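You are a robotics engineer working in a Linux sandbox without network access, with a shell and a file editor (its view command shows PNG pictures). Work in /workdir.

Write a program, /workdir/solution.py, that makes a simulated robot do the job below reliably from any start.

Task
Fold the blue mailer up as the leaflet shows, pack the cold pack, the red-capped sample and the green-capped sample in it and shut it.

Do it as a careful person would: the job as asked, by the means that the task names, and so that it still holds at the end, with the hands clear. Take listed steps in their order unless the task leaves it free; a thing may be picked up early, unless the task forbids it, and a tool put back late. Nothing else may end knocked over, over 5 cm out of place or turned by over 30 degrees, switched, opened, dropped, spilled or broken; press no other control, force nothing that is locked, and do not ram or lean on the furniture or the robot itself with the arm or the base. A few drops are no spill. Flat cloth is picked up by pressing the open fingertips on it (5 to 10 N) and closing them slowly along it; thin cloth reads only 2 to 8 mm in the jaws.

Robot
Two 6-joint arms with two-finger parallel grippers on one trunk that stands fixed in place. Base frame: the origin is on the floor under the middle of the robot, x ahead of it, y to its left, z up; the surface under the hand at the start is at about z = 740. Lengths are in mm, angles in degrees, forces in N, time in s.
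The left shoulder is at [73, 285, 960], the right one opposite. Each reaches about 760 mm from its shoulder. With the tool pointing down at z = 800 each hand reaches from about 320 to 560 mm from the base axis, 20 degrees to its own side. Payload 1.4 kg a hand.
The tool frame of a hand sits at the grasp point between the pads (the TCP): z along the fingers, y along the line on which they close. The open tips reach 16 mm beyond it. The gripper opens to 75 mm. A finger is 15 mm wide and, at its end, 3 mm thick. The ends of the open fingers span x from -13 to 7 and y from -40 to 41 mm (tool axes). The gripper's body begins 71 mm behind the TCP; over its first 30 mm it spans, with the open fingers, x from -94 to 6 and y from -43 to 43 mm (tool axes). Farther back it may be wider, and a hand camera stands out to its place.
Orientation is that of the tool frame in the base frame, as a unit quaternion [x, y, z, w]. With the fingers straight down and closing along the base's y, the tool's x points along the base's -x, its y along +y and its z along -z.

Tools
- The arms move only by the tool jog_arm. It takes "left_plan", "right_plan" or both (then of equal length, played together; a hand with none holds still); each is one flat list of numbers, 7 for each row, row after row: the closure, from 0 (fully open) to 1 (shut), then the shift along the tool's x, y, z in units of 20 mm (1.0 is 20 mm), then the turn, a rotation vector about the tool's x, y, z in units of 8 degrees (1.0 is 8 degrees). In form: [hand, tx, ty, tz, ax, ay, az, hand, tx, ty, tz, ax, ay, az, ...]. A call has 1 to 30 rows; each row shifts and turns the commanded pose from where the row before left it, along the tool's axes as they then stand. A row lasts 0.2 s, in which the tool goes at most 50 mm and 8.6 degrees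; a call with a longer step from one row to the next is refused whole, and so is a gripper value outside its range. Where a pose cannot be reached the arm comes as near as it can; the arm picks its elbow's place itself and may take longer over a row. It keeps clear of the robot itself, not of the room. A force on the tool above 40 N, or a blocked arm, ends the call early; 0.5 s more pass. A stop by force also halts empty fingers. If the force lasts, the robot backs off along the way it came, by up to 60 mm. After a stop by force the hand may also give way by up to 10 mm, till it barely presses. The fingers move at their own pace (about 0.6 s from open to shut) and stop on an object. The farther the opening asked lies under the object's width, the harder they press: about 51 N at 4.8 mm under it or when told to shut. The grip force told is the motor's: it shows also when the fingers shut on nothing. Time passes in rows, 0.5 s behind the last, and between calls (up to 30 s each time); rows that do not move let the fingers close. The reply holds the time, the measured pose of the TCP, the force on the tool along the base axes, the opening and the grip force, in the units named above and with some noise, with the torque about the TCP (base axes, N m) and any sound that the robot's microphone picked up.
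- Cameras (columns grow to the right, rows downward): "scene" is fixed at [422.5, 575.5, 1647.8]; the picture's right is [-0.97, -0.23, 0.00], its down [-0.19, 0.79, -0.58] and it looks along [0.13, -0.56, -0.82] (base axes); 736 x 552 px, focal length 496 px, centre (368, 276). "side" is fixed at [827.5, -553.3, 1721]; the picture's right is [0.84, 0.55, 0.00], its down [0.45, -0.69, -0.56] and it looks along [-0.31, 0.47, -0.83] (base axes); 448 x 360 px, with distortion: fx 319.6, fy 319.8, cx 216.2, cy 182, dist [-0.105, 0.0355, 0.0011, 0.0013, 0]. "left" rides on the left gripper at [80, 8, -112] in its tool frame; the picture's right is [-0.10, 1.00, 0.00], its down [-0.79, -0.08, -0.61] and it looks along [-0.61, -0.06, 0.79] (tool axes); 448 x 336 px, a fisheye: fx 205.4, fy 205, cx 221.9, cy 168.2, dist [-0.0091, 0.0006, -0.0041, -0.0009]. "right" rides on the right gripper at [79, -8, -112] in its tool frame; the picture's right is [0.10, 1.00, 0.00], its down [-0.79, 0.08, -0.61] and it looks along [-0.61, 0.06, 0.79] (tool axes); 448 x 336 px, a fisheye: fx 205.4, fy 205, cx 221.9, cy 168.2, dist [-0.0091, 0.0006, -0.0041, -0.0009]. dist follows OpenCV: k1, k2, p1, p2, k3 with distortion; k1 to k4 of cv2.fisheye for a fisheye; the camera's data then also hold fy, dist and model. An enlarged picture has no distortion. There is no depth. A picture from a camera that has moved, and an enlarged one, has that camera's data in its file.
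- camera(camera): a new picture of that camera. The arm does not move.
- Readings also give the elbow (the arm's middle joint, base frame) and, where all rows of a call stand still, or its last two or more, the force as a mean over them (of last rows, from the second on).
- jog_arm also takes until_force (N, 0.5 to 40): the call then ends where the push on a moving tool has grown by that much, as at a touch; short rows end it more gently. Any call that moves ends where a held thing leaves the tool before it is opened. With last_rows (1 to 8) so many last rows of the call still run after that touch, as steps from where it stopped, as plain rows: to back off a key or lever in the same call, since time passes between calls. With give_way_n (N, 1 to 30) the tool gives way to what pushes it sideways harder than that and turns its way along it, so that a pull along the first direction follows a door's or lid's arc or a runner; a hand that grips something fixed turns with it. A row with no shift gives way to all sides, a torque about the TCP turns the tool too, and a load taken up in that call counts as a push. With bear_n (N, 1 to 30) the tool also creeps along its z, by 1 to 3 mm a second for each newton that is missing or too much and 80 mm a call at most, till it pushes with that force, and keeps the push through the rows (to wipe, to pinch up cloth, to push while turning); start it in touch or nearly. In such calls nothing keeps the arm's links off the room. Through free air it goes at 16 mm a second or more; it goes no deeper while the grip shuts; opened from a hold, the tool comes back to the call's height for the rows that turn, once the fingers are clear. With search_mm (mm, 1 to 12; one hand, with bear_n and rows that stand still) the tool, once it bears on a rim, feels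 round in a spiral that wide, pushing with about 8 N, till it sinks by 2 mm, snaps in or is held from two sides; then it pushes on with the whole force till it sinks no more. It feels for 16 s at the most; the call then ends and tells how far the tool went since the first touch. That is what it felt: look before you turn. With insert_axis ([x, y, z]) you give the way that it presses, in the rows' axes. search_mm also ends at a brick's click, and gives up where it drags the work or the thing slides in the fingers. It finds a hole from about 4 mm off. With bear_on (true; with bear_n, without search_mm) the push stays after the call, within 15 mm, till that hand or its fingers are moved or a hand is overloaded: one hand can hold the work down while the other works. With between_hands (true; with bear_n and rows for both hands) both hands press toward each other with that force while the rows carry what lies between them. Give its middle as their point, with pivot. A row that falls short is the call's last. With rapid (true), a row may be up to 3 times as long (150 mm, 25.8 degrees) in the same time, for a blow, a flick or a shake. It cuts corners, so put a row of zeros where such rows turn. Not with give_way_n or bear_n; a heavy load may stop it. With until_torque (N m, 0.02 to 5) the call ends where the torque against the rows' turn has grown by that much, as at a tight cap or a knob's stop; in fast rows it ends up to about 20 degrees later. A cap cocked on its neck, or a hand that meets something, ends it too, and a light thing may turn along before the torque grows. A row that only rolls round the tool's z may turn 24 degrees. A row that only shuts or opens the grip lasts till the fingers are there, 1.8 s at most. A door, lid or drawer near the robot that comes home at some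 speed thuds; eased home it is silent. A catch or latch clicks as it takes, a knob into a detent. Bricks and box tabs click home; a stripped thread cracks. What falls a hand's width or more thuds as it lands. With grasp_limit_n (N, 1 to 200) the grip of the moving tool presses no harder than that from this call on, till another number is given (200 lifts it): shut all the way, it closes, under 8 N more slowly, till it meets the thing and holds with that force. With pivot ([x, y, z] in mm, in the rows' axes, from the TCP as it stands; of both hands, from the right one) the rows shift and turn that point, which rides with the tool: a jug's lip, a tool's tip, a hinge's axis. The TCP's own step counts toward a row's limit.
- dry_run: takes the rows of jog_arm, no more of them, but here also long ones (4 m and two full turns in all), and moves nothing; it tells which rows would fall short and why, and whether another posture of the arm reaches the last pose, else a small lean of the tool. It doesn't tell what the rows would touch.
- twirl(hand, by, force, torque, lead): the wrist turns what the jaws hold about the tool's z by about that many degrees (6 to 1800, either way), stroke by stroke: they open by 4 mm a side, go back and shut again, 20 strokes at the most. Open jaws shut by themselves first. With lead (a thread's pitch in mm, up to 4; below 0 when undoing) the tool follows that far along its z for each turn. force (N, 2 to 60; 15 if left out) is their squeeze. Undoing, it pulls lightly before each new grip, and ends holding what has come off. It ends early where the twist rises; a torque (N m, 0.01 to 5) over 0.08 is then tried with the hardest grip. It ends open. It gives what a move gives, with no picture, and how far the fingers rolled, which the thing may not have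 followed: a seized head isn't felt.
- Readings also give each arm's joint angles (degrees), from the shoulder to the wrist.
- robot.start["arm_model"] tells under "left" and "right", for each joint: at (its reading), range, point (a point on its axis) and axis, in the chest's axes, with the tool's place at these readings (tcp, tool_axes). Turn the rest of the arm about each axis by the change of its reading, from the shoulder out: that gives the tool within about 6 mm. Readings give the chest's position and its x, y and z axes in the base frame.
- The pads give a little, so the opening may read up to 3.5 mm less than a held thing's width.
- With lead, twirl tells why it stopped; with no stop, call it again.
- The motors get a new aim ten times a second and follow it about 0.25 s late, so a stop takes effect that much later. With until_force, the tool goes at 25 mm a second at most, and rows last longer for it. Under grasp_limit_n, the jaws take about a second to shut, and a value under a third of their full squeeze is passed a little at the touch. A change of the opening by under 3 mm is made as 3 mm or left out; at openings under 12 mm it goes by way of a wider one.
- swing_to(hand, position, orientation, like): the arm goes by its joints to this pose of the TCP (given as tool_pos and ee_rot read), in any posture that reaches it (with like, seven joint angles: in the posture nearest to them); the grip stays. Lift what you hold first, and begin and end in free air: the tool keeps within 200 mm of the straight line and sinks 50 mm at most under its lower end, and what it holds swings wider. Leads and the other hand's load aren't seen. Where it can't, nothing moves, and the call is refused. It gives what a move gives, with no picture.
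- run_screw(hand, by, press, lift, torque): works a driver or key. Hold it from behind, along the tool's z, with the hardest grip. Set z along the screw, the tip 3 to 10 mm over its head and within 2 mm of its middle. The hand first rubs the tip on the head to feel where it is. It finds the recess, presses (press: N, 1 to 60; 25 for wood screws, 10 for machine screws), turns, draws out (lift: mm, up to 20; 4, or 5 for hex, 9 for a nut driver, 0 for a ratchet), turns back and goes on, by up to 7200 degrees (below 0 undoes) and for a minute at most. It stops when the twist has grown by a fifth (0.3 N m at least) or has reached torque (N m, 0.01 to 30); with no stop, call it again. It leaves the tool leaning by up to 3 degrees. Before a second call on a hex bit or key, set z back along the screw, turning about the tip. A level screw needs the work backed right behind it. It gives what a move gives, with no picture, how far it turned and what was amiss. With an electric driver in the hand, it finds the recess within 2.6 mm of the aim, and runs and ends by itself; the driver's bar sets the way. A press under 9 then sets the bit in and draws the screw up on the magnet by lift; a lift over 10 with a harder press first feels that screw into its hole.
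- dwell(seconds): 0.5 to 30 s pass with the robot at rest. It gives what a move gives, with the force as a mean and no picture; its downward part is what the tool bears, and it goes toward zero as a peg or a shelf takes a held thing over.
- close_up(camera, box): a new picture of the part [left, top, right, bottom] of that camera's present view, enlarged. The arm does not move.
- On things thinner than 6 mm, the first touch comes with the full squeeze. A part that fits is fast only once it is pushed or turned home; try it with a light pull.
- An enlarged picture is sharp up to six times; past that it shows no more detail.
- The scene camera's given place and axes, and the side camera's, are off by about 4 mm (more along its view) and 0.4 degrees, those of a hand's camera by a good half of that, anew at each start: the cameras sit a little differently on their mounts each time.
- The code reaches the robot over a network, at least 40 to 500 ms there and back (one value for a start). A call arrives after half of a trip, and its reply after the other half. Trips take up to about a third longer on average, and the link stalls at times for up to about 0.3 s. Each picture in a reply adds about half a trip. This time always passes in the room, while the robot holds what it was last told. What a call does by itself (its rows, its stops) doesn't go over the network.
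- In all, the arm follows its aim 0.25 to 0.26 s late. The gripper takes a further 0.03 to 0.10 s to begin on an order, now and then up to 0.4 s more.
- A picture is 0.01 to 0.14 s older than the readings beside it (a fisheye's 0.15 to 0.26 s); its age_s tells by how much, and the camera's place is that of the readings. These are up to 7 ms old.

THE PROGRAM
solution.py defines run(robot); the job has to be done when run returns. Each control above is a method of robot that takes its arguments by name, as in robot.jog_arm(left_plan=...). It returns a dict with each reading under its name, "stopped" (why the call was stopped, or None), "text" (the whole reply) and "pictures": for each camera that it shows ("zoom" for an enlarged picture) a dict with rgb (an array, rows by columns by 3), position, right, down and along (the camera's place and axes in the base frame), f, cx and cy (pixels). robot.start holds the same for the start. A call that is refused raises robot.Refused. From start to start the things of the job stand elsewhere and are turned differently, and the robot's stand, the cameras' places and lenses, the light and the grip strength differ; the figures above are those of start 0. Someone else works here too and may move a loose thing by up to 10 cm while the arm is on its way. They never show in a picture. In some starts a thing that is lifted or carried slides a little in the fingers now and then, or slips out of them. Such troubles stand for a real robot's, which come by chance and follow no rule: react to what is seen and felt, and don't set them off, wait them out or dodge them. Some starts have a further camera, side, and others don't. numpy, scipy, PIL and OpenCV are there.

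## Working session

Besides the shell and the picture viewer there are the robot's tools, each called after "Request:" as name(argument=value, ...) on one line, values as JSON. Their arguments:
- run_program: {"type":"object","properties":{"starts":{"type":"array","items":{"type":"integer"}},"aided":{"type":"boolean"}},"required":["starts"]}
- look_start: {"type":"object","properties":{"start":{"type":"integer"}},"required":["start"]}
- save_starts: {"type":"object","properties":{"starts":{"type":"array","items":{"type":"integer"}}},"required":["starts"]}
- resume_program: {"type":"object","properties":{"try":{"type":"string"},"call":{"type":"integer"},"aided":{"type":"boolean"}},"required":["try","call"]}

Start 0 reads:
time_s: 0.0
left_tool_pos: [274.8, 0.7, 954.0]
left_ee_rot: [0.003, 1.0, -0.001, 0.007]
left_force: [-1.2, -0.3, 0.1]
left_ft_torque: [0.01, -0.01, 0.02]
left_finger_gap: 75.1
left_finger_force: 0.0
left_joint angles: [49.4, 27.3, 0.0, 76.5, 75.6, 90.5, 49.0]
left_elbow: [152.0, 193.0, 1195.1]
right_tool_pos: [347.9, -305.9, 953.3]
right_ee_rot: [-0.006, 1.0, 0.005, 0.008]
right_force: [0.3, 0.2, 0.2]
right_ft_torque: [0.02, 0.02, 0.0]
right_finger_gap: 75.1
right_finger_force: 0.0
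right_joint angles: [-1.3, 12.5, 0.0, 96.6, 70.0, 89.4, -2.0]
right_elbow: [137.1, -301.9, 1218.0]
chest position: [0.1, 0.1, 959.9]
chest axes: [[1.0, 0.0, 0.0], [0.0, 1.0, 0.0], [0.0, 0.0, 1.0]]
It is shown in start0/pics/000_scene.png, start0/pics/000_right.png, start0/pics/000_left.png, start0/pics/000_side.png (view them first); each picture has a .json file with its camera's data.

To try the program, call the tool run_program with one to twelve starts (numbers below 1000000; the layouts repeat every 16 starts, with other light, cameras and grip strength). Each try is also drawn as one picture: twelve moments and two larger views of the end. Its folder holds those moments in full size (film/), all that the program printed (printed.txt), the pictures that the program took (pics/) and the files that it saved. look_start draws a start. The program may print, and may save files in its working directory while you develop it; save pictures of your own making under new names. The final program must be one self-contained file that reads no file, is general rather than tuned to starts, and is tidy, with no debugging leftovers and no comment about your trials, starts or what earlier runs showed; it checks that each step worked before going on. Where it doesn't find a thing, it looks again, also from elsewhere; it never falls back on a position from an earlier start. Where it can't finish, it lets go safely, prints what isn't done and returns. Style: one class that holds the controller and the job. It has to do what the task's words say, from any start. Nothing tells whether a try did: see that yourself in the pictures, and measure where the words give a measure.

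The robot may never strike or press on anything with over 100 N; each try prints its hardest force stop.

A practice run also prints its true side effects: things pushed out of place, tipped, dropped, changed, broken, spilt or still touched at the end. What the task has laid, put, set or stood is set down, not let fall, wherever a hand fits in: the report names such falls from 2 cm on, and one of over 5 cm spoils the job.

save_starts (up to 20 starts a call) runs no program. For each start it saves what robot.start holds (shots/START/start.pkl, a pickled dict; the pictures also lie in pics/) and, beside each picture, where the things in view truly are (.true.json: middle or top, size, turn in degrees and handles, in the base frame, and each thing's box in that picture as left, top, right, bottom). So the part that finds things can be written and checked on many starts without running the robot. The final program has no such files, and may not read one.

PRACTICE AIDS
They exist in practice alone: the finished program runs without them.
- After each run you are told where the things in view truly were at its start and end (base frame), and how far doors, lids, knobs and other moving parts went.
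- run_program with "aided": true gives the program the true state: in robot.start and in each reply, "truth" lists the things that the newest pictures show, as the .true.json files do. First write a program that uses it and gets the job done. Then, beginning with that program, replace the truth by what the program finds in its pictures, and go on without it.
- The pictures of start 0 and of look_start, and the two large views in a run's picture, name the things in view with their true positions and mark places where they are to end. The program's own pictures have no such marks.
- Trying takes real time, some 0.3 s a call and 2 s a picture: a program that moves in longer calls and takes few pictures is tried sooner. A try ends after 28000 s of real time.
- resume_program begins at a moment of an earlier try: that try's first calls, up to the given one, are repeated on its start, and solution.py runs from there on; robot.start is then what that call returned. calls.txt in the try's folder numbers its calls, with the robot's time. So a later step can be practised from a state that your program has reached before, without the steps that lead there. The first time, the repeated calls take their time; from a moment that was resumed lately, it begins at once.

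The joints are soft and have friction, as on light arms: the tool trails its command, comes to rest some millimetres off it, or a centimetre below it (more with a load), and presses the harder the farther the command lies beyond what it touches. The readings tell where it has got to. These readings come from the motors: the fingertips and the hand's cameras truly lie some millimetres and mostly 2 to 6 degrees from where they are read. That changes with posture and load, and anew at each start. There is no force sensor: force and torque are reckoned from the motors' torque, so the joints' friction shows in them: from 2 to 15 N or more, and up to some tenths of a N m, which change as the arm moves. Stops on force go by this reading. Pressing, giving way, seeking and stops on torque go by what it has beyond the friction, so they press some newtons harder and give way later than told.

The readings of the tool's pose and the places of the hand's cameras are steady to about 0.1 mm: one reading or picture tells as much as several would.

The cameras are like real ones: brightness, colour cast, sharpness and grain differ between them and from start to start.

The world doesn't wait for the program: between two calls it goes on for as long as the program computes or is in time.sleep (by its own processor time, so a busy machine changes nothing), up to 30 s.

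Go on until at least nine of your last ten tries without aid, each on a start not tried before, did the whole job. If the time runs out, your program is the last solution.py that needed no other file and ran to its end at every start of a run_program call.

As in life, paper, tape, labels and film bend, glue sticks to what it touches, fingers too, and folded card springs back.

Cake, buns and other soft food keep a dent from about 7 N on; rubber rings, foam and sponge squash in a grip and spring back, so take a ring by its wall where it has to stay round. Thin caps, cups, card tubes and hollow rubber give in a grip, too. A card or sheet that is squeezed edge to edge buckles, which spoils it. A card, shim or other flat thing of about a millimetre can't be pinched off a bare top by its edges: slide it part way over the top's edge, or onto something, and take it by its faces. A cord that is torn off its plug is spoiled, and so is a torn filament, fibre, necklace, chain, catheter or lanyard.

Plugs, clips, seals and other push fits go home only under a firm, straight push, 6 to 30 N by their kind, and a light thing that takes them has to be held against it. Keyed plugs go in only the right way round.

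```bash
cd /workdir; ls -laR . | head -60; nproc; free -g; python3 -V
```

```text
.:
total 16
drwxr-xr-x  4 agent agent 4096 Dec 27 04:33 .
drwxr-xr-x 22 root  root  4096 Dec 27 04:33 ..
drwxr-xr-x  2 agent agent 4096 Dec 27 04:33 pics
drwxr-xr-x  3 agent agent 4096 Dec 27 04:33 start0

./pics:
total 8
drwxr-xr-x 2 agent agent 4096 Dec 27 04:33 .
drwxr-xr-x 4 agent agent 4096 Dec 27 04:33 ..

./start0:
total 12
drwxr-xr-x 3 agent agent 4096 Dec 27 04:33 .
drwxr-xr-x 4 agent agent 4096 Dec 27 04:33 ..
drwxr-xr-x 2 agent agent 4096 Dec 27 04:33 pics

./start0/pics:
total 1284
drwxr-xr-x 2 agent agent   4096 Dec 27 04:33 .
drwxr-xr-x 3 agent agent   4096 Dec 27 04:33 ..
-rw-r--r-- 1 agent agent    274 Jan  1  1970 000_left.json
-rw-r--r-- 1 agent agent 221244 Jan  1  1970 000_left.png
-rw-r--r-- 1 agent agent    274 Jan  1  1970 000_right.json
-rw-r--r-- 1 agent agent 204691 Jan  1  1970 000_right.png
-rw-r--r-- 1 agent agent    196 Jan  1  1970 000_scene.json
-rw-r--r-- 1 agent agent 576217 Jan  1  1970 000_scene.png
-rw-r--r-- 1 agent agent    271 Jan  1  1970 000_side.json
-rw-r--r-- 1 agent agent 279173 Jan  1  1970 000_side.png
2
               total        used        free      shared  buff/cache   available
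Mem:               3           0           3           0           0           3
Swap:              0           0           0
Python 3.13.15
```

View /workdir/start0/pics/000_scene.png

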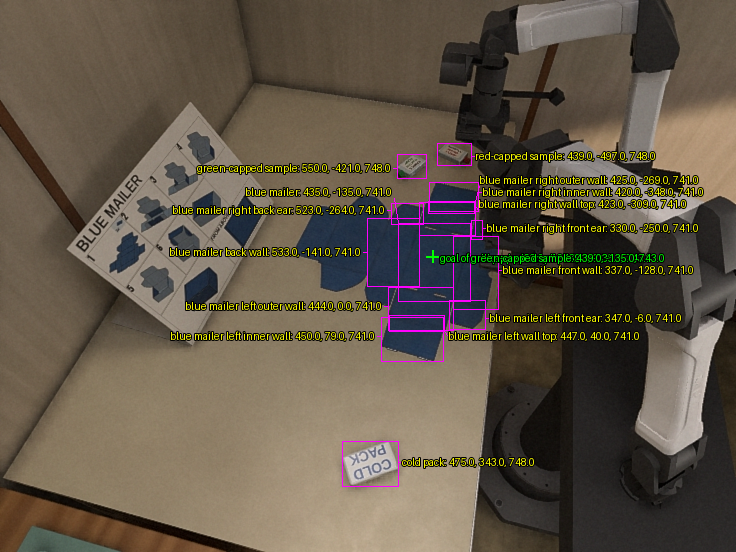

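View /workdir/start0/pics/000_right.png

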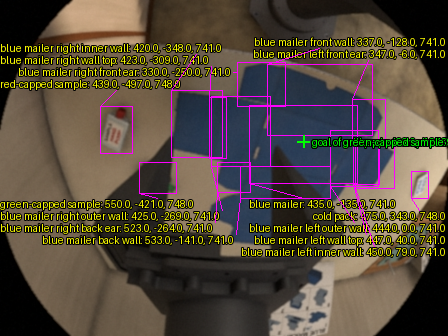

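View /workdir/start0/pics/000_left.png

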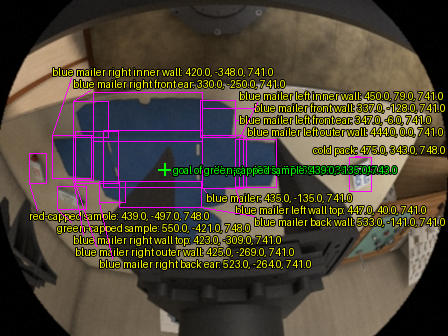

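View /workdir/start0/pics/000_side.png

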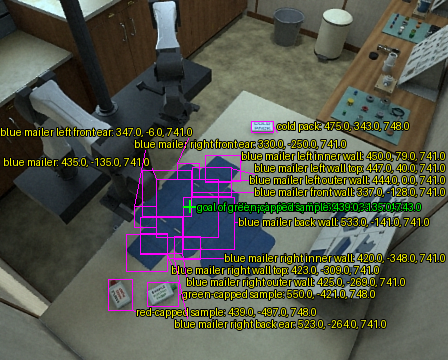

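Request:
save_starts(starts=[0,1,2,3,4,5,6,7,8,9,10,11,12,13,14,15])

```text
shots/0: start.pkl, pics/000_scene.true.json, pics/000_right.true.json, pics/000_left.true.json, pics/000_side.true.json
shots/1: start.pkl, pics/000_scene.true.json, pics/000_right.true.json, pics/000_left.true.json, pics/000_side.true.json
shots/2: start.pkl, pics/000_scene.true.json, pics/000_right.true.json, pics/000_left.true.json, pics/000_side.true.json
shots/3: start.pkl, pics/000_scene.true.json, pics/000_right.true.json, pics/000_left.true.json, pics/000_side.true.json
shots/4: start.pkl, pics/000_scene.true.json, pics/000_right.true.json, pics/000_left.true.json, pics/000_side.true.json
shots/5: start.pkl, pics/000_scene.true.json, pics/000_right.true.json, pics/000_left.true.json, pics/000_side.true.json
shots/6: start.pkl, pics/000_scene.true.json, pics/000_right.true.json, pics/000_left.true.json, pics/000_side.true.json
shots/7: start.pkl, pics/000_scene.true.json, pics/000_right.true.json, pics/000_left.true.json, pics/000_side.true.json
shots/8: start.pkl, pics/000_scene.true.json, pics/000_right.true.json, pics/000_left.true.json, pics/000_side.true.json
shots/9: start.pkl, pics/000_scene.true.json, pics/000_right.true.json, pics/000_left.true.json, pics/000_side.true.json
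shots/10: start.pkl, pics/000_scene.true.json, pics/000_right.true.json, pics/000_left.true.json, pics/000_side.true.json
shots/11: start.pkl, pics/000_scene.true.json, pics/000_right.true.json, pics/000_left.true.json, pics/000_side.true.json
shots/12: start.pkl, pics/000_scene.true.json, pics/000_right.true.json, pics/000_left.true.json, pics/000_side.true.json
shots/13: start.pkl, pics/000_scene.true.json, pics/000_right.true.json, pics/000_left.true.json, pics/000_side.true.json
shots/14: start.pkl, pics/000_scene.true.json, pics/000_right.true.json, pics/000_left.true.json, pics/000_side.true.json
shots/15: start.pkl, pics/000_scene.true.json, pics/000_right.true.json, pics/000_left.true.json, pics/000_side.true.json
```

```bash
cd /workdir; cat start0/pics/*.json; ls; python3 -c "import numpy, scipy, cv2, PIL; print(numpy.__version__, scipy.__version__, cv2.__version__, PIL.__version__)"; pip list 2>/dev/null
```

```text
{"position": [194.6, 9.5, 1065.0], "right": [0.1036, 0.9946, -0.0015], "down": [0.7768, -0.0799, 0.6248], "along": [0.6212, -0.0658, -0.7809], "f": 205.4, "cx": 221.9, "cy": 168.2, "fy": 205.0, "dist": [-0.0091, 0.0006, -0.0041, -0.0009], "model": "fisheye", "age_s": 0.213}{"position": [267.3, -316.0, 1062.6], "right": [-0.1112, 0.9937, 0.0082], "down": [0.7754, 0.0816, 0.6262], "along": [0.6216, 0.076, -0.7797], "f": 205.4, "cx": 221.9, "cy": 168.2, "fy": 205.0, "dist": [-0.0091, 0.0006, -0.0041, -0.0009], "model": "fisheye", "age_s": 0.243}{"position": [422.5, 575.5, 1647.8], "right": [-0.9724, -0.2332, 0.0], "down": [-0.1901, 0.793, -0.5788], "along": [0.1349, -0.5628, -0.8155], "f": 496.5, "cx": 368.0, "cy": 276.0, "age_s": 0.126}{"position": [827.5, -553.3, 1721.0], "right": [0.8373, 0.5467, 0.0], "down": [0.4525, -0.6929, -0.5614], "along":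 [-0.3069, 0.47, -0.8276], "f": 319.6, "cx": 216.2, "cy": 182.0, "fy": 319.8, "dist": [-0.105, 0.0355, 0.0011, 0.0013, 0], "model": "radial", "age_s": 0.119}pics
shots
start0
2.3.5 1.16.1 4.12.0 12.3.0
```

```bash
cd /workdir; cat shots/0/pics/000_scene.true.json; echo; ls shots/0/pics; python3 -c "
import pickle
s=pickle.load(open('shots/0/start.pkl','rb'))
for k,v in s.items():
    if k=='pictures':
        for c,p in v.items(): print(c,{a:(b if a!='rgb' else b.shape) for a,b in p.items()})
    else: print(k,v)
"
```

```text
{"time_s": 0.0, "things": [{"name": "blue mailer", "centre": [435.0, -135.0, 741.0], "size": [196.0, 123.0, 3.0], "yaw": -94.0, "tilt": 0, "foot_top_z": [740.0, 743.0], "box": [398, 223, 470, 301]}, {"name": "cold pack", "centre": [475.0, 343.0, 748.0], "size": [90.0, 52.0, 16.0], "yaw": 33.0, "tilt": 0, "foot_top_z": [740.0, 756.0], "box": [342, 441, 398, 486]}, {"name": "blue mailer inside", "top": [439.0, -135.0, 743.0], "size": [152.0, 96.0], "yaw": -94.0}, {"name": "red-capped sample", "centre": [439.0, -497.0, 748.0], "size": [88.0, 46.0, 17.0], "yaw": 157.0, "tilt": 0, "foot_top_z": [740.0, 757.0], "box": [437, 143, 471, 165]}, {"name": "green-capped sample", "centre": [550.0, -421.0, 748.0], "size": [88.0, 46.0, 17.0], "yaw": 62.0, "tilt": 0, "foot_top_z": [740.0, 757.0], "box": [397, 154, 426, 178]}, {"name": "blue mailer right front ear", "centre": [330.0, -250.0, 741.0], "handles": [[332.0, -272.0, 741.0]], "moves": "turns", "axis": [-1.0, 0.07, 0.0], "pivot": [330.0, -222.0, 741.0], "now": -0.0, "shut_open": [90.0, 0.0], "box": [471, 220, 482, 239]}, {"name": "blue mailer left front ear", "centre": [347.0, -6.0, 741.0], "handles": [[352.0, 16.0, 741.0]], "moves": "turns", "axis": [1.0, -0.07, 0.0], "pivot": [343.0, -33.0, 741.0], "now":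 -0.0, "shut_open": [90.0, 0.0], "box": [449, 300, 485, 329]}, {"name": "blue mailer right wall top", "centre": [423.0, -309.0, 741.0], "moves": "turns", "axis": [-1.0, 0.07, 0.0], "pivot": [423.0, -305.0, 741.0], "now": 0.0, "shut_open": [90.0, 0.0], "box": [428, 201, 474, 213]}, {"name": "blue mailer right inner wall", "centre": [420.0, -348.0, 741.0], "handles": [[418.0, -376.0, 741.0]], "moves": "turns", "axis": [-1.0, 0.07, 0.0], "pivot": [422.0, -312.0, 741.0], "now": 0.0, "shut_open": [90.0, 0.0], "box": [429, 182, 478, 211]}, {"name": "blue mailer right outer wall", "centre": [425.0, -269.0, 741.0], "moves": "turns", "axis": [-1.0, 0.07, 0.0], "pivot": [428.0, -233.0, 741.0], "now": 0.0, "shut_open": [90.0, 0.0], "box": [419, 202, 475, 235]}, {"name": "blue mailer front wall", "centre": [337.0, -128.0, 741.0], "moves": "turns", "axis": [0.07, 1.0, 0.0], "pivot": [373.0, -130.0, 741.0], "now": 0.0, "shut_open": [90.0, 0.0], "box": [453, 236, 498, 309]}, {"name": "blue mailer left outer wall", "centre": [444.0, 0.0, 741.0], "moves": "turns", "axis": [1.0, -0.07, 0.0], "pivot": [442.0, -36.0, 741.0], "now": 0.0, "shut_open": [90.0, 0.0], "box": [388, 287, 453, 330]}, {"name": "blue mailer left wall top", "centre": [447.0, 40.0, 741.0], "moves": "turns", "axis": [1.0, -0.07, 0.0], "pivot": [447.0, 36.0, 741.0], "now": 0.0, "shut_open": [90.0, 0.0], "box": [389, 315, 444, 331]}, {"name": "blue mailer right back ear", "centre": [523.0, -264.0, 741.0], "handles": [[517.0, -285.0, 741.0]], "moves": "turns", "axis": [-1.0, 0.07, 0.0], "pivot": [527.0, -236.0, 741.0], "now": 0.0, "shut_open": [90.0, 0.0], "box": [391, 203, 423, 224]}, {"name": "blue mailer left inner wall", "centre": [450.0, 79.0, 741.0], "handles": [[452.0, 107.0, 741.0]], "moves": "turns", "axis": [1.0,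 -0.07, 0.0], "pivot": [447.0, 43.0, 741.0], "now": 0.0, "shut_open": [90.0, 0.0], "box": [381, 317, 443, 361]}, {"name": "blue mailer back wall", "centre": [533.0, -141.0, 741.0], "moves": "turns", "axis": [-0.07, -1.0, 0.0], "pivot": [496.0, -139.0, 741.0], "now": -0.0, "shut_open": [90.0, 0.0], "box": [367, 218, 419, 286]}]}
000_left.json
000_left.png
000_left.true.json
000_right.json
000_right.png
000_right.true.json
000_scene.json
000_scene.png
000_scene.true.json
000_side.json
000_side.png
000_side.true.json
stopped None
text time_s: 0.0
left_tool_pos: [274.8, 0.7, 954.0]
left_ee_rot: [0.003, 1.0, -0.001, 0.007]
left_force: [-1.2, -0.3, 0.1]
left_ft_torque: [0.01, -0.01, 0.02]
left_finger_gap: 75.1
left_finger_force: 0.0
left_joint angles: [49.4, 27.3, 0.0, 76.5, 75.6, 90.5, 49.0]
left_elbow: [152.0, 193.0, 1195.1]
right_tool_pos: [347.9, -305.9, 953.3]
right_ee_rot: [-0.006, 1.0, 0.005, 0.008]
right_force: [0.3, 0.2, 0.2]
right_ft_torque: [0.02, 0.02, 0.0]
right_finger_gap: 75.1
right_finger_force: 0.0
right_joint angles: [-1.3, 12.5, 0.0, 96.6, 70.0, 89.4, -2.0]
right_elbow: [137.1, -301.9, 1218.0]
chest position: [0.1, 0.1, 959.9]
chest axes: [[1.0, 0.0, 0.0], [0.0, 1.0, 0.0], [0.0, 0.0, 1.0]]
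time_s 0.0
left_tool_pos [274.8, 0.7, 954.0]
left_ee_rot [0.003, 1.0, -0.001, 0.007]
left_force [-1.2, -0.3, 0.1]
left_ft_torque [0.01, -0.01, 0.02]
left_finger_gap 75.1
left_finger_force 0.0
left_joint angles [49.4, 27.3, 0.0, 76.5, 75.6, 90.5, 49.0]
left_elbow [152.0, 193.0, 1195.1]
right_tool_pos [347.9, -305.9, 953.3]
right_ee_rot [-0.006, 1.0, 0.005, 0.008]
right_force [0.3, 0.2, 0.2]
right_ft_torque [0.02, 0.02, 0.0]
right_finger_gap 75.1
right_finger_force 0.0
right_joint angles [-1.3, 12.5, 0.0, 96.6, 70.0, 89.4, -2.0]
right_elbow [137.1, -301.9, 1218.0]
chest position [0.1, 0.1, 959.9]
chest axes [[1.0, 0.0, 0.0], [0.0, 1.0, 0.0], [0.0, 0.0, 1.0]]
scene {'position': array([ 422.5,  575.5, 1647.8]), 'right': array([-0.9724, -0.2332,  0.    ]), 'down': array([-0.1901,  0.793 , -0.5788]), 'along': array([ 0.1349, -0.5628, -0.8155]), 'f': 496.5, 'cx': 368.0, 'cy': 276.0, 'age_s': 0.126, 'rgb': (552, 736, 3)}
right {'position': array([ 267.3, -316. , 1062.6]), 'right': array([-0.1112,  0.9937,  0.0082]), 'down': array([0.7754, 0.0816, 0.6262]), 'along': array([ 0.6216,  0.076 , -0.7797]), 'f': 205.4, 'cx': 221.9, 'cy': 168.2, 'fy': 205.0, 'dist': array([-0.0091,  0.0006, -0.0041, -0.0009]), 'model': 'fisheye', 'age_s': 0.243, 'rgb': (336, 448, 3)}
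left {'position': array([ 194.6,    9.5, 1065. ]), 'right': array([ 0.1036,  0.9946, -0.0015]), 'down': array([ 0.7768, -0.0799,  0.6248]), 'along': array([ 0.6212, -0.0658, -0.7809]), 'f': 205.4, 'cx': 221.9, 'cy': 168.2, 'fy': 205.0, 'dist': array([-0.0091,  0.0006, -0.0041, -0.0009]), 'model': 'fisheye', 'age_s': 0.213, 'rgb': (336, 448, 3)}
side {'position': array([ 827.5, -553.3, 1721. ]), 'right': array([0.8373, 0.5467, 0.    ]), 'down': array([ 0.4525, -0.6929, -0.5614]), 'along': array([-0.3069,  0.47  , -0.8276]), 'f': 319.6, 'cx': 216.2, 'cy': 182.0, 'fy': 319.8, 'dist': array([-0.105 ,  0.0355,  0.0011,  0.0013,  0.    ]), 'model': 'radial', 'age_s': 0.119, 'rgb': (360, 448, 3)}
arm_model {'left': {'at': [49.39, 27.25, 0.0, 76.49, 75.61, 90.53, 48.97], 'range': [[-148.0, 173.0], [-88.0, 118.0], [0.0, 0.0], [2.0, 175.0], [-88.0, 88.0], [2.0, 178.0], [-118.0, 118.0]], 'point': [[60.0, 300.0, -40.9], [73.0, 284.8, 0.0], [73.0, 284.8, 0.0], [151.7, 193.0, 234.7], [315.9, 1.5, 234.8], [342.1, -29.1, 161.2], [316.9, 0.8, 125.5]], 'axis': [[0.0, 0.0, -1.0], [0.7592, 0.6509, 0.0], [0.0, 0.0, 0.0], [0.7592, 0.6509, 0.0], [0.7592, 0.6509, 0.0], [0.6509, -0.7591, 0.0114], [-0.0144, 0.0026, 0.9999]], 'slides': [False, False, False, False, False, False, False], 'tcp': [274.8, 0.8, -6.1], 'tool_axes': [[-0.9999, 0.0072, -0.0144], [0.0072, 1.0, -0.0025], [0.0144, -0.0026, -0.9999]]}, 'right': {'at': [-1.26, 12.5, 0.0, 96.63, 70.0, 89.37, -2.0], 'range': [[-148.0, 173.0], [-88.0, 118.0], [0.0, 0.0], [2.0, 175.0], [-88.0, 88.0], [2.0, 178.0], [-118.0, 118.0]], 'point': [[60.0, -300.0, -40.9], [80.0, -300.4, 0.0], [80.0, -300.4, 0.0], [137.1, -301.7, 257.7], [388.2, -307.2, 234.1], [428.8, -308.1, 160.7], [389.9, -306.9, 124.9]], 'axis': [[0.0, 0.0, 1.0], [0.022, 0.9998, 0.0],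 [0.0, 0.0, 0.0], [0.022, 0.9998, 0.0], [0.022, 0.9998, 0.0], [-0.9996, 0.022, -0.0151], [0.0154, 0.0107, -0.9998]], 'slides': [False, False, False, False, False, False, False], 'tcp': [347.9, -306.0, -6.8], 'tool_axes': [[-0.9998, -0.0129, -0.0155], [-0.0131, 0.9999, 0.0105], [0.0154, 0.0107, -0.9998]]}}
```

```bash
cd /workdir; python3 -c "
from PIL import Image
for k in range(4):
    W=Image.new('RGB',(736*2,552*2))
    for i in range(4):
        W.paste(Image.open(f'shots/{k*4+i}/pics/000_scene.png'),((i%2)*736,(i//2)*552))
    W.save(f'/tmp/m{k}.png')
"
```

```text
(no output)
```

View /tmp/m0.png

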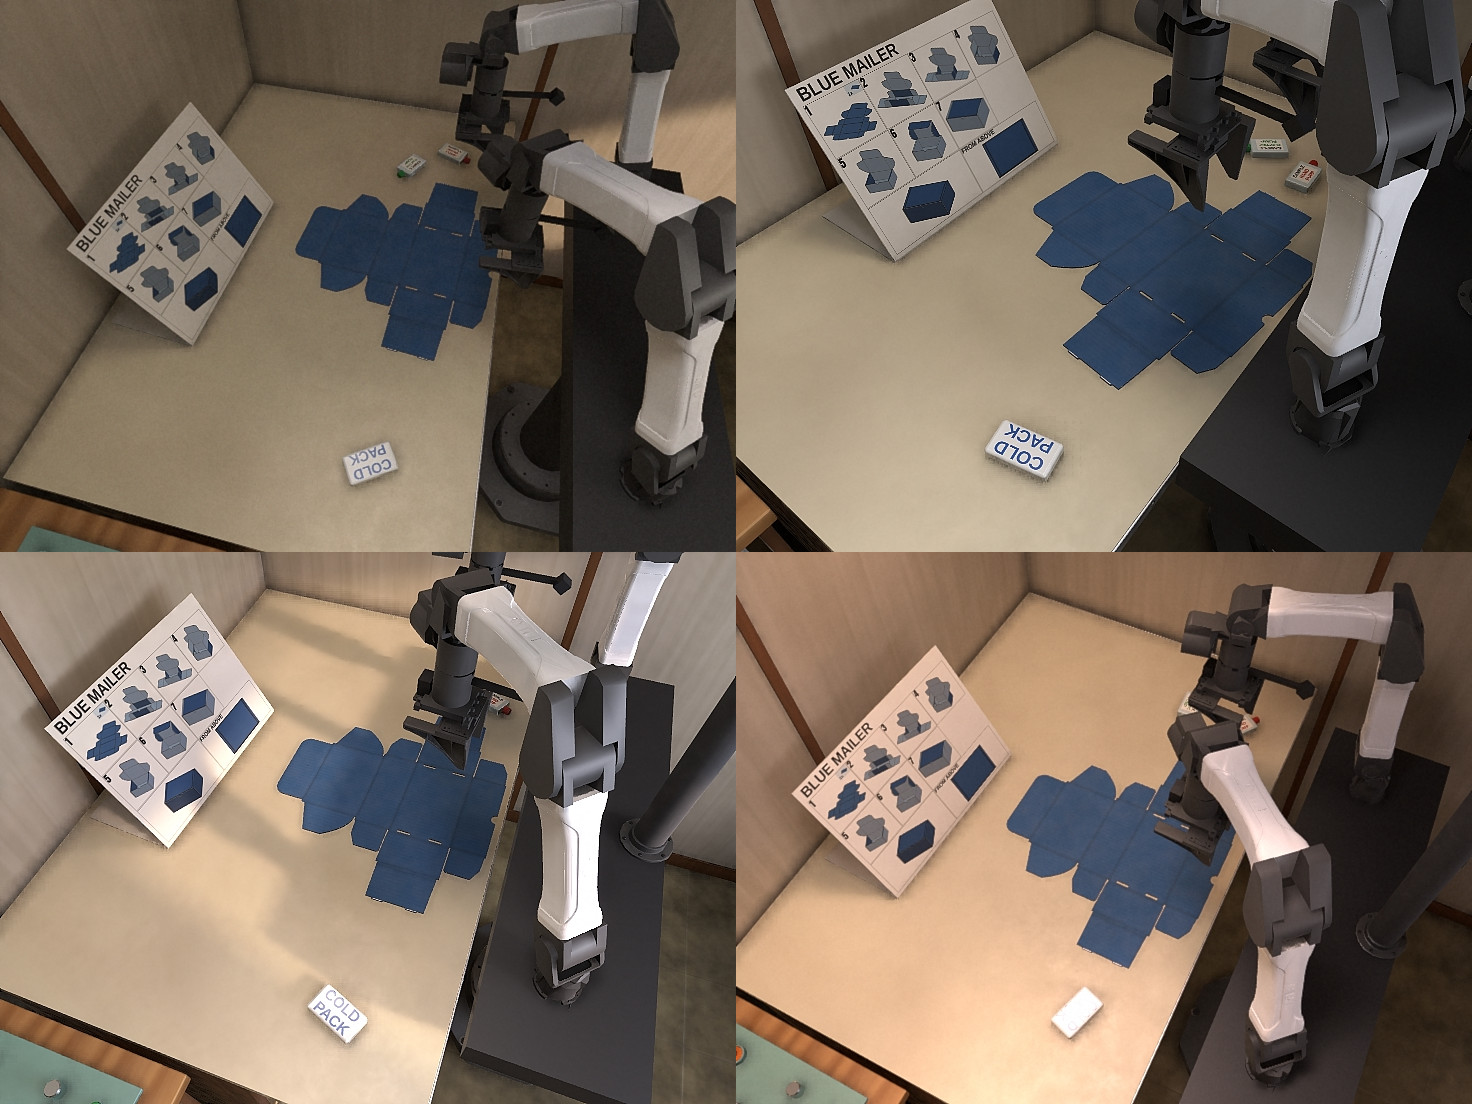

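```bash
cd /workdir; cat > solution.py <<'E'
from PIL import Image
def run(robot):
    import numpy as np
    def cu(n,c,b):
        r=robot.close_up(camera=c,box=b)
        p=r['pictures']['zoom']
        print(n,p['rgb'].shape,{k:v for k,v in p.items() if k!='rgb'})
        Image.fromarray(p['rgb']).save(n+'.png')
    cu('leaf','scene',[40,0,330,270])
    cu('leaf1','scene',[50,50,190,155])
    cu('leaf2','scene',[160,10,300,115])
    cu('leaf3','scene',[100,120,240,225])
    cu('leaf4','scene',[190,80,330,185])
    cu('blank','scene',[280,160,600,400])
    cu('blank1','scene',[310,270,470,400])
    cu('blank2','scene',[280,160,460,300])
    cu('blank3','scene',[420,240,590,380])
    cu('samp','scene',[490,120,600,200])
    print(dir(robot))
E
```

```text
(no output)
```

Request:
run_program(starts=[1], aided=true)

```text
start 1: the program ran to its end; ended at 4 s after 10 calls; force stops 0; side effects: none; picture: runs/002_start1/film.png
truly, at the start (base frame, mm): blue mailer middle [337.0, 86.0, 741.0], turned -97.0 degrees; cold pack middle [350.0, 490.0, 748.0], turned 12.0 degrees; blue mailer inside top [341.0, 85.0, 743.0], turned -97.0 degrees; red-capped sample middle [312.0, -253.0, 748.0], turned -87.0 degrees; green-capped sample middle [413.0, -283.0, 748.0], turned 36.0 degrees; blue mailer right front ear middle [226.0, -24.0, 741.0], turned to -0.0 degrees (shut 90.0, open 0.0); blue mailer left front ear middle [255.0, 219.0, 741.0], turned to -0.0 degrees (shut 90.0, open 0.0); blue mailer right outer wall middle [321.0, -48.0, 741.0], turned to 0.0 degrees (shut 90.0, open 0.0); blue mailer right wall top middle [316.0, -88.0, 741.0], turned to 0.0 degrees (shut 90.0, open 0.0); blue mailer left outer wall middle [353.0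, 220.0, 741.0], turned to 0.0 degrees (shut 90.0, open 0.0); blue mailer front wall middle [240.0, 97.0, 741.0], turned to 0.0 degrees (shut 90.0, open 0.0); blue mailer right inner wall middle [311.0, -127.0, 741.0], turned to 0.0 degrees (shut 90.0, open 0.0); blue mailer left wall top middle [357.0, 259.0, 741.0], turned to 0.0 degrees (shut 90.0, open 0.0); blue mailer left inner wall middle [362.0, 298.0, 741.0], turned to 0.0 degrees (shut 90.0, open 0.0); blue mailer left back ear middle [447.0, 196.0, 741.0], turned to 0.0 degrees (shut 90.0, open 0.0); blue mailer right back ear middle [418.0, -47.0, 741.0], turned to 0.0 degrees (shut 90.0, open 0.0)
truly, at the end (base frame, mm): blue mailer middle [337.0, 86.0, 741.0], turned -97.0 degrees; cold pack middle [350.0, 490.0, 748.0], turned 12.0 degrees; blue mailer inside top [341.0, 85.0, 743.0], turned -97.0 degrees; red-capped sample middle [312.0, -253.0, 748.0], turned -87.0 degrees; green-capped sample middle [413.0, -283.0, 748.0], turned 36.0 degrees; blue mailer right front ear middle [226.0, -24.0, 741.0], turned to -0.0 degrees (shut 90.0, open 0.0); blue mailer left front ear middle [255.0, 219.0, 741.0], turned to -0.0 degrees (shut 90.0, open 0.0); blue mailer right outer wall middle [321.0, -48.0, 741.0], turned to 0.0 degrees (shut 90.0, open 0.0); blue mailer right wall top middle [316.0, -88.0, 741.0], turned to 0.0 degrees (shut 90.0, open 0.0); blue mailer left outer wall middle [353.0, 220.0, 741.0], turned to 0.0 degrees (shut 90.0, open 0.0); blue mailer front wall middle [240.0, 97.0, 741.0], turned to 0.0 degrees (shut 90.0, open 0.0); blue mailer right inner wall middle [311.0, -127.0, 741.0], turned to 0.0 degrees (shut 90.0, open 0.0); blue mailer left wall top middle [357.0, 259.0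, 741.0], turned to 0.0 degrees (shut 90.0, open 0.0); blue mailer left inner wall middle [362.0, 298.0, 741.0], turned to 0.0 degrees (shut 90.0, open 0.0); blue mailer left back ear middle [447.0, 196.0, 741.0], turned to 0.0 degrees (shut 90.0, open 0.0); blue mailer right back ear middle [418.0, -47.0, 741.0], turned to 0.0 degrees (shut 90.0, open 0.0)
truly, parts that move: blue mailer right front ear turns from 90 (shut) to 0 (open) degrees: -0 at the start, -0 to -0 on the way, -0 at the end; blue mailer left front ear turns from 90 (shut) to 0 (open) degrees: -0 at the start, -0 to -0 on the way, -0 at the end; blue mailer right outer wall turns from 90 (shut) to 0 (open) degrees: 0 at the start, 0 to 0 on the way, 0 at the end; blue mailer right wall top turns from 90 (shut) to 0 (open) degrees: 0 at the start, 0 to 0 on the way, 0 at the end; blue mailer left outer wall turns from 90 (shut) to 0 (open) degrees: 0 at the start, 0 to 0 on the way, 0 at the end; blue mailer front wall turns from 90 (shut) to 0 (open) degrees: 0 at the start, 0 to 0 on the way, 0 at the end; blue mailer right inner wall turns from 90 (shut) to 0 (open) degrees: 0 at the start, 0 to 0 on the way, 0 at the end; blue mailer left wall top turns from 90 (shut) to 0 (open) degrees: 0 at the start, 0 to 0 on the way, 0 at the end
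2 (552, 736, 3) {'position': array([  18.3,  757.3, 1508.1]), 'right': array([-0.7993, -0.6009,  0.    ]), 'down': array([-0.4337,  0.5769, -0.6922]), 'along': array([ 0.4159, -0.5533, -0.7217]), 'f': 3451.6, 'cx': 1093.5, 'cy': 1398.4, 'age_s': 0.039}
leaf3 (552, 736, 3) {'position': array([  18.3,  757.3, 1508.1]), 'right': array([-0.7993, -0.6009,  0.    ]), 'down': array([-0.4337,  0.5769, -0.6922]), 'along': array([ 0.4159, -0.5533, -0.7217]), 'f': 3451.6, 'cx': 1408.9, 'cy': 820.1, 'age_s': 0.028}
leaf4 (552, 736, 3) {'position': array([  18.3,  757.3, 1508.1]), 'right': array([-0.7993, -0.6009,  0.    ]), 'down': array([-0.4337,  0.5769, -0.6922]), 'along': array([ 0.4159, -0.5533, -0.7217]), 'f': 3451.6, 'cx': 935.8, 'cy': 1030.4, 'age_s': 0.05}
blank (552, 736, 3) {'position': array([  18.3,  757.3, 1508.1]), 'right': array([-0.7993, -0.6009,  0.    ]), 'down': array([-0.4337,  0.5769, -0.6922]), 'along': array([ 0.4159, -0.5533, -0.7217]), 'f': 1510.1, 'cx': 202.4, 'cy': 266.8, 'age_s': 0.049}
blank1 (552, 736, 3) {'position': array([  18.3,  757.3, 1508.1]), 'right': array([-0.7993, -0.6009,  0.    ]), 'down': array([-0.4337,  0.5769, -0.6922]), 'along': array([ 0.4159, -0.5533, -0.7217]), 'f': 2787.8, 'cx': 274.6, 'cy': 25.5, 'age_s': 0.025}
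blank2 (552, 736, 3) {'position': array([  18.3,  757.3, 1508.1]), 'right': array([-0.7993, -0.6009,  0.    ]), 'down': array([-0.4337,  0.5769, -0.6922]), 'along': array([ 0.4159, -0.5533, -0.7217]), 'f': 2588.7, 'cx': 360.1, 'cy': 457.4, 'age_s': 0.044}
blank3 (552, 736, 3) {'position': array([  18.3,  757.3, 1508.1]), 'right': array([-0.7993, -0.6009,  0.    ]), 'down': array([-0.4337,  0.5769, -0.6922]), 'along': array([ 0.4159, -0.5533, -0.7217]), 'f': 2588.7, 'cx': -172.2, 'cy': 141.9, 'age_s': 0.029}
samp (552, 736, 3) {'position': array([  18.3,  757.3, 1508.1]), 'right': array([-0.7993, -0.6009,  0.    ]), 'down': array([-0.4337,  0.5769, -0.6922]), 'along': array([ 0.4159, -0.5533, -0.7217]), 'f': 4393.0, 'cx': -816.3, 'cy': 1052.1, 'age_s': 0.028}
['Refused', '__class__', '__delattr__', '__dict__', '__dir__', '__doc__', '__eq__', '__firstlineno__', '__format__', '__ge__', '__getattr__', '__getattribute__', '__getstate__', '__gt__', '__hash__', '__init__', '__init_subclass__', '__le__', '__lt__', '__module__', '__ne__', '__new__', '__reduce__', '__reduce_ex__', '__repr__', '__setattr__', '__sizeof__', '__static_attributes__', '__str__', '__subclasshook__', '__weakref__', '_answer', '_n', 'start']
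```

View /tmp/m1.png

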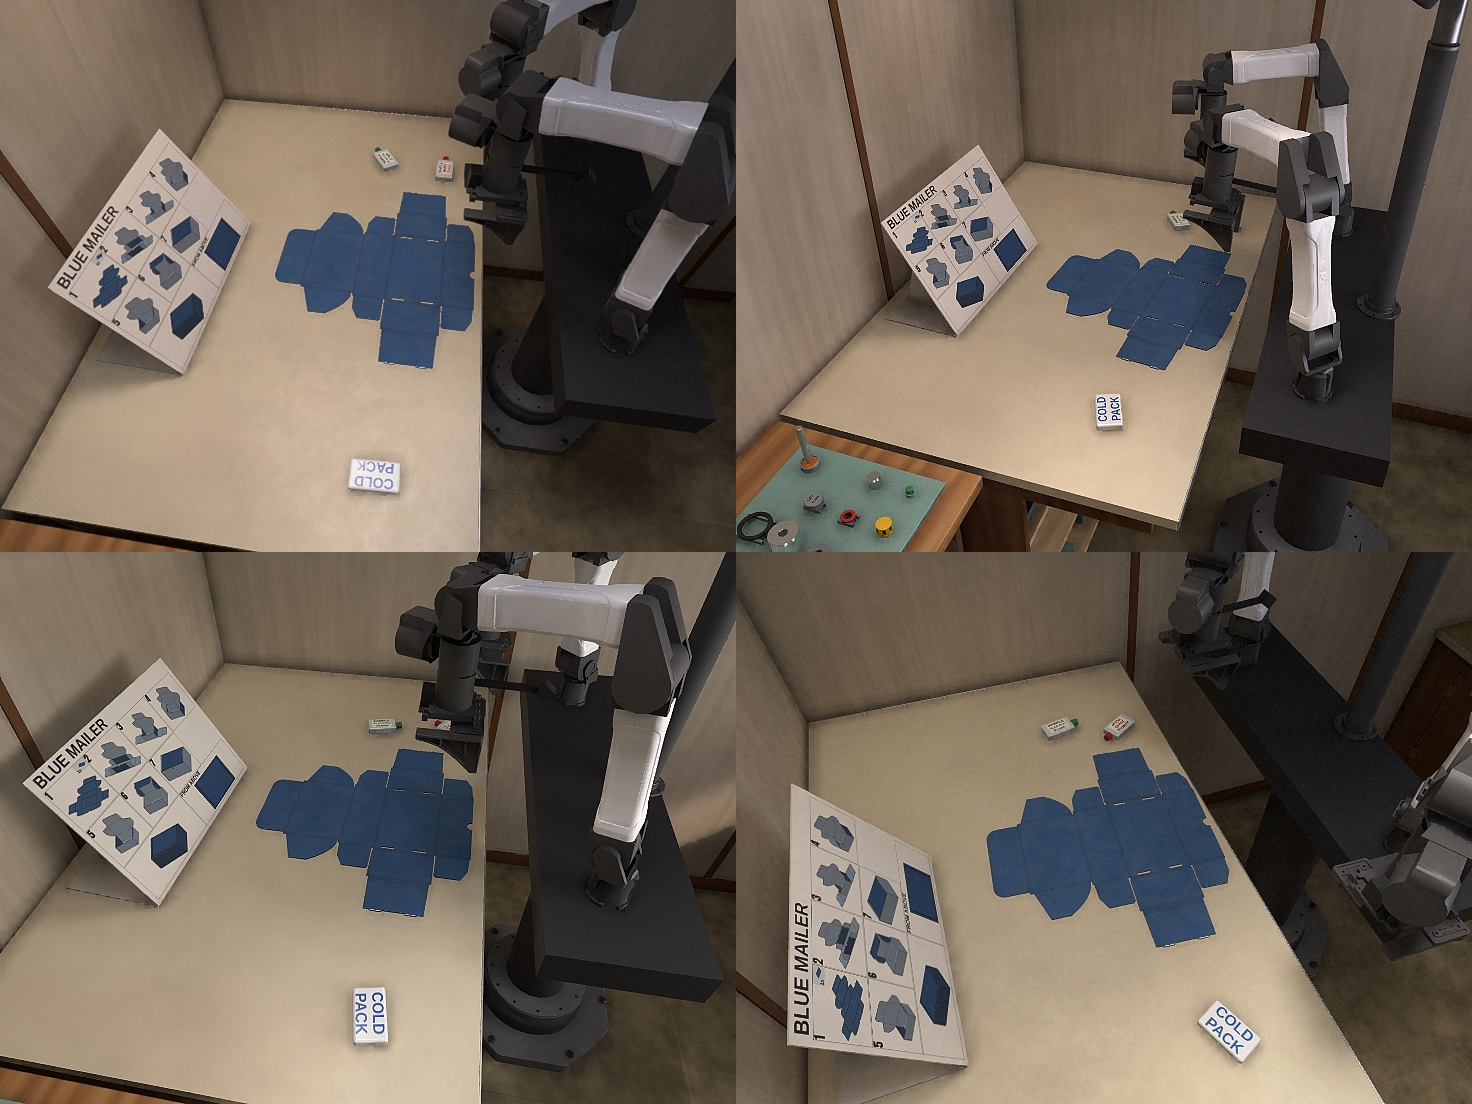

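View /tmp/m2.png

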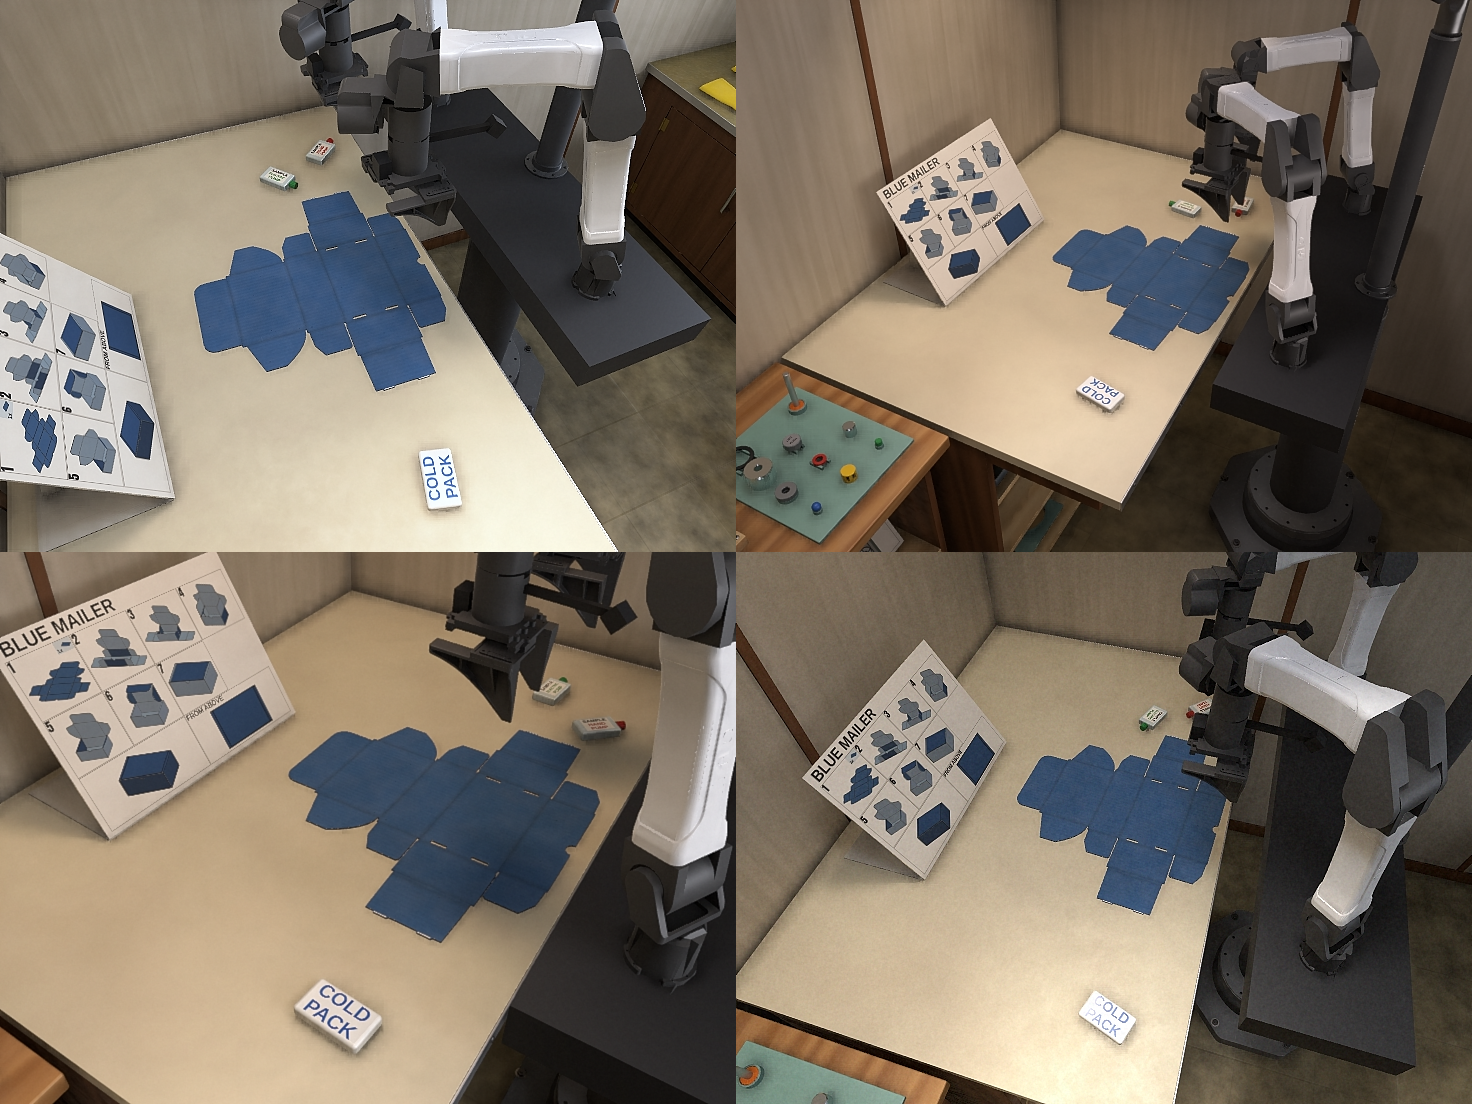

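View /tmp/m3.png

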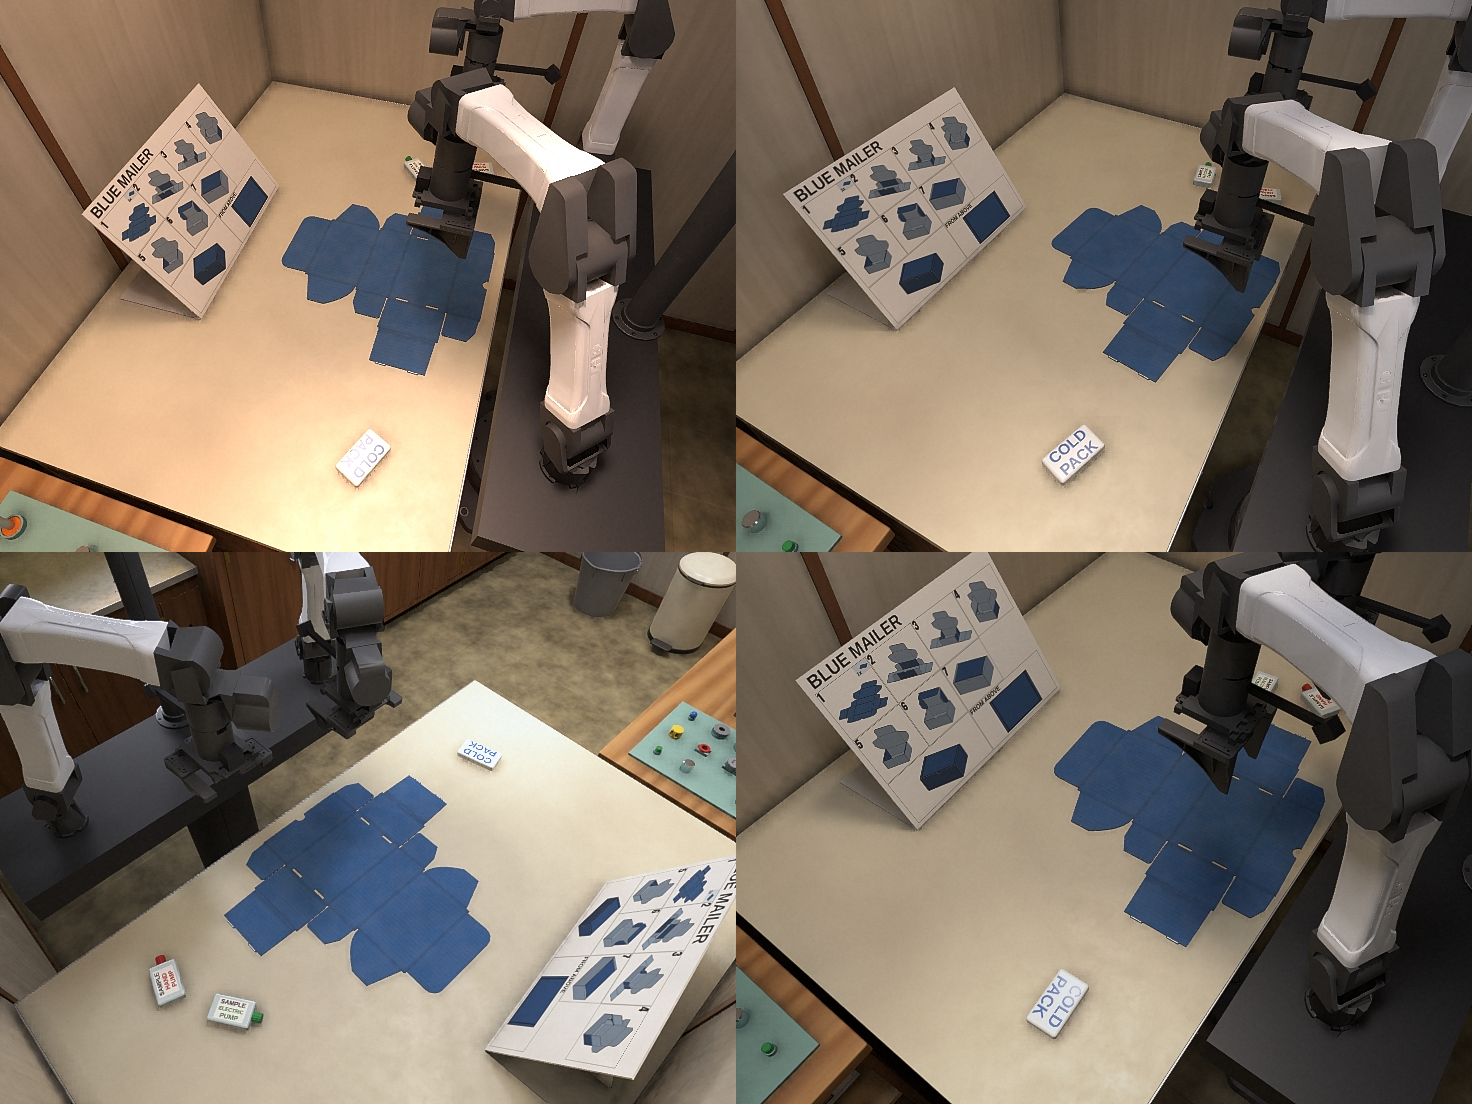

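```bash
cd /workdir; ls -R runs/002_start1 | head -50; python3 -c "
from PIL import Image
W=Image.new('RGB',(736*2,552*2))
for i,n in enumerate(['leaf1','leaf2','leaf3','leaf4']):
    W.paste(Image.open(f'runs/002_start1/{n}.png'),((i%2)*736,(i//2)*552))
W.save('/tmp/a.png')
for i,n in enumerate(['blank','blank1','blank2','blank3']):
    W.paste(Image.open(f'runs/002_start1/{n}.png'),((i%2)*736,(i//2)*552))
W.save('/tmp/b.png')
"
```

```text
runs/002_start1:
blank.png
blank1.png
blank2.png
blank3.png
calls.txt
film
film.png
leaf.png
leaf1.png
leaf2.png
leaf3.png
leaf4.png
pics
printed.txt
samp.png
solution.py

runs/002_start1/film:
00_0s.png
01_0s.png
02_0s.png
03_0s.png
04_0s.png
05_0s.png
06_4s.png
07_4s.png
08_4s.png
09_4s.png
10_4s.png
11_4s.png

runs/002_start1/pics:
000_left.json
000_left.png
000_right.json
000_right.png
000_scene.json
000_scene.png
000_side.json
000_side.png
001_zoom.json
001_zoom.png
002_zoom.json
002_zoom.png
003_zoom.json
003_zoom.png
004_zoom.json
004_zoom.png
005_zoom.json
```

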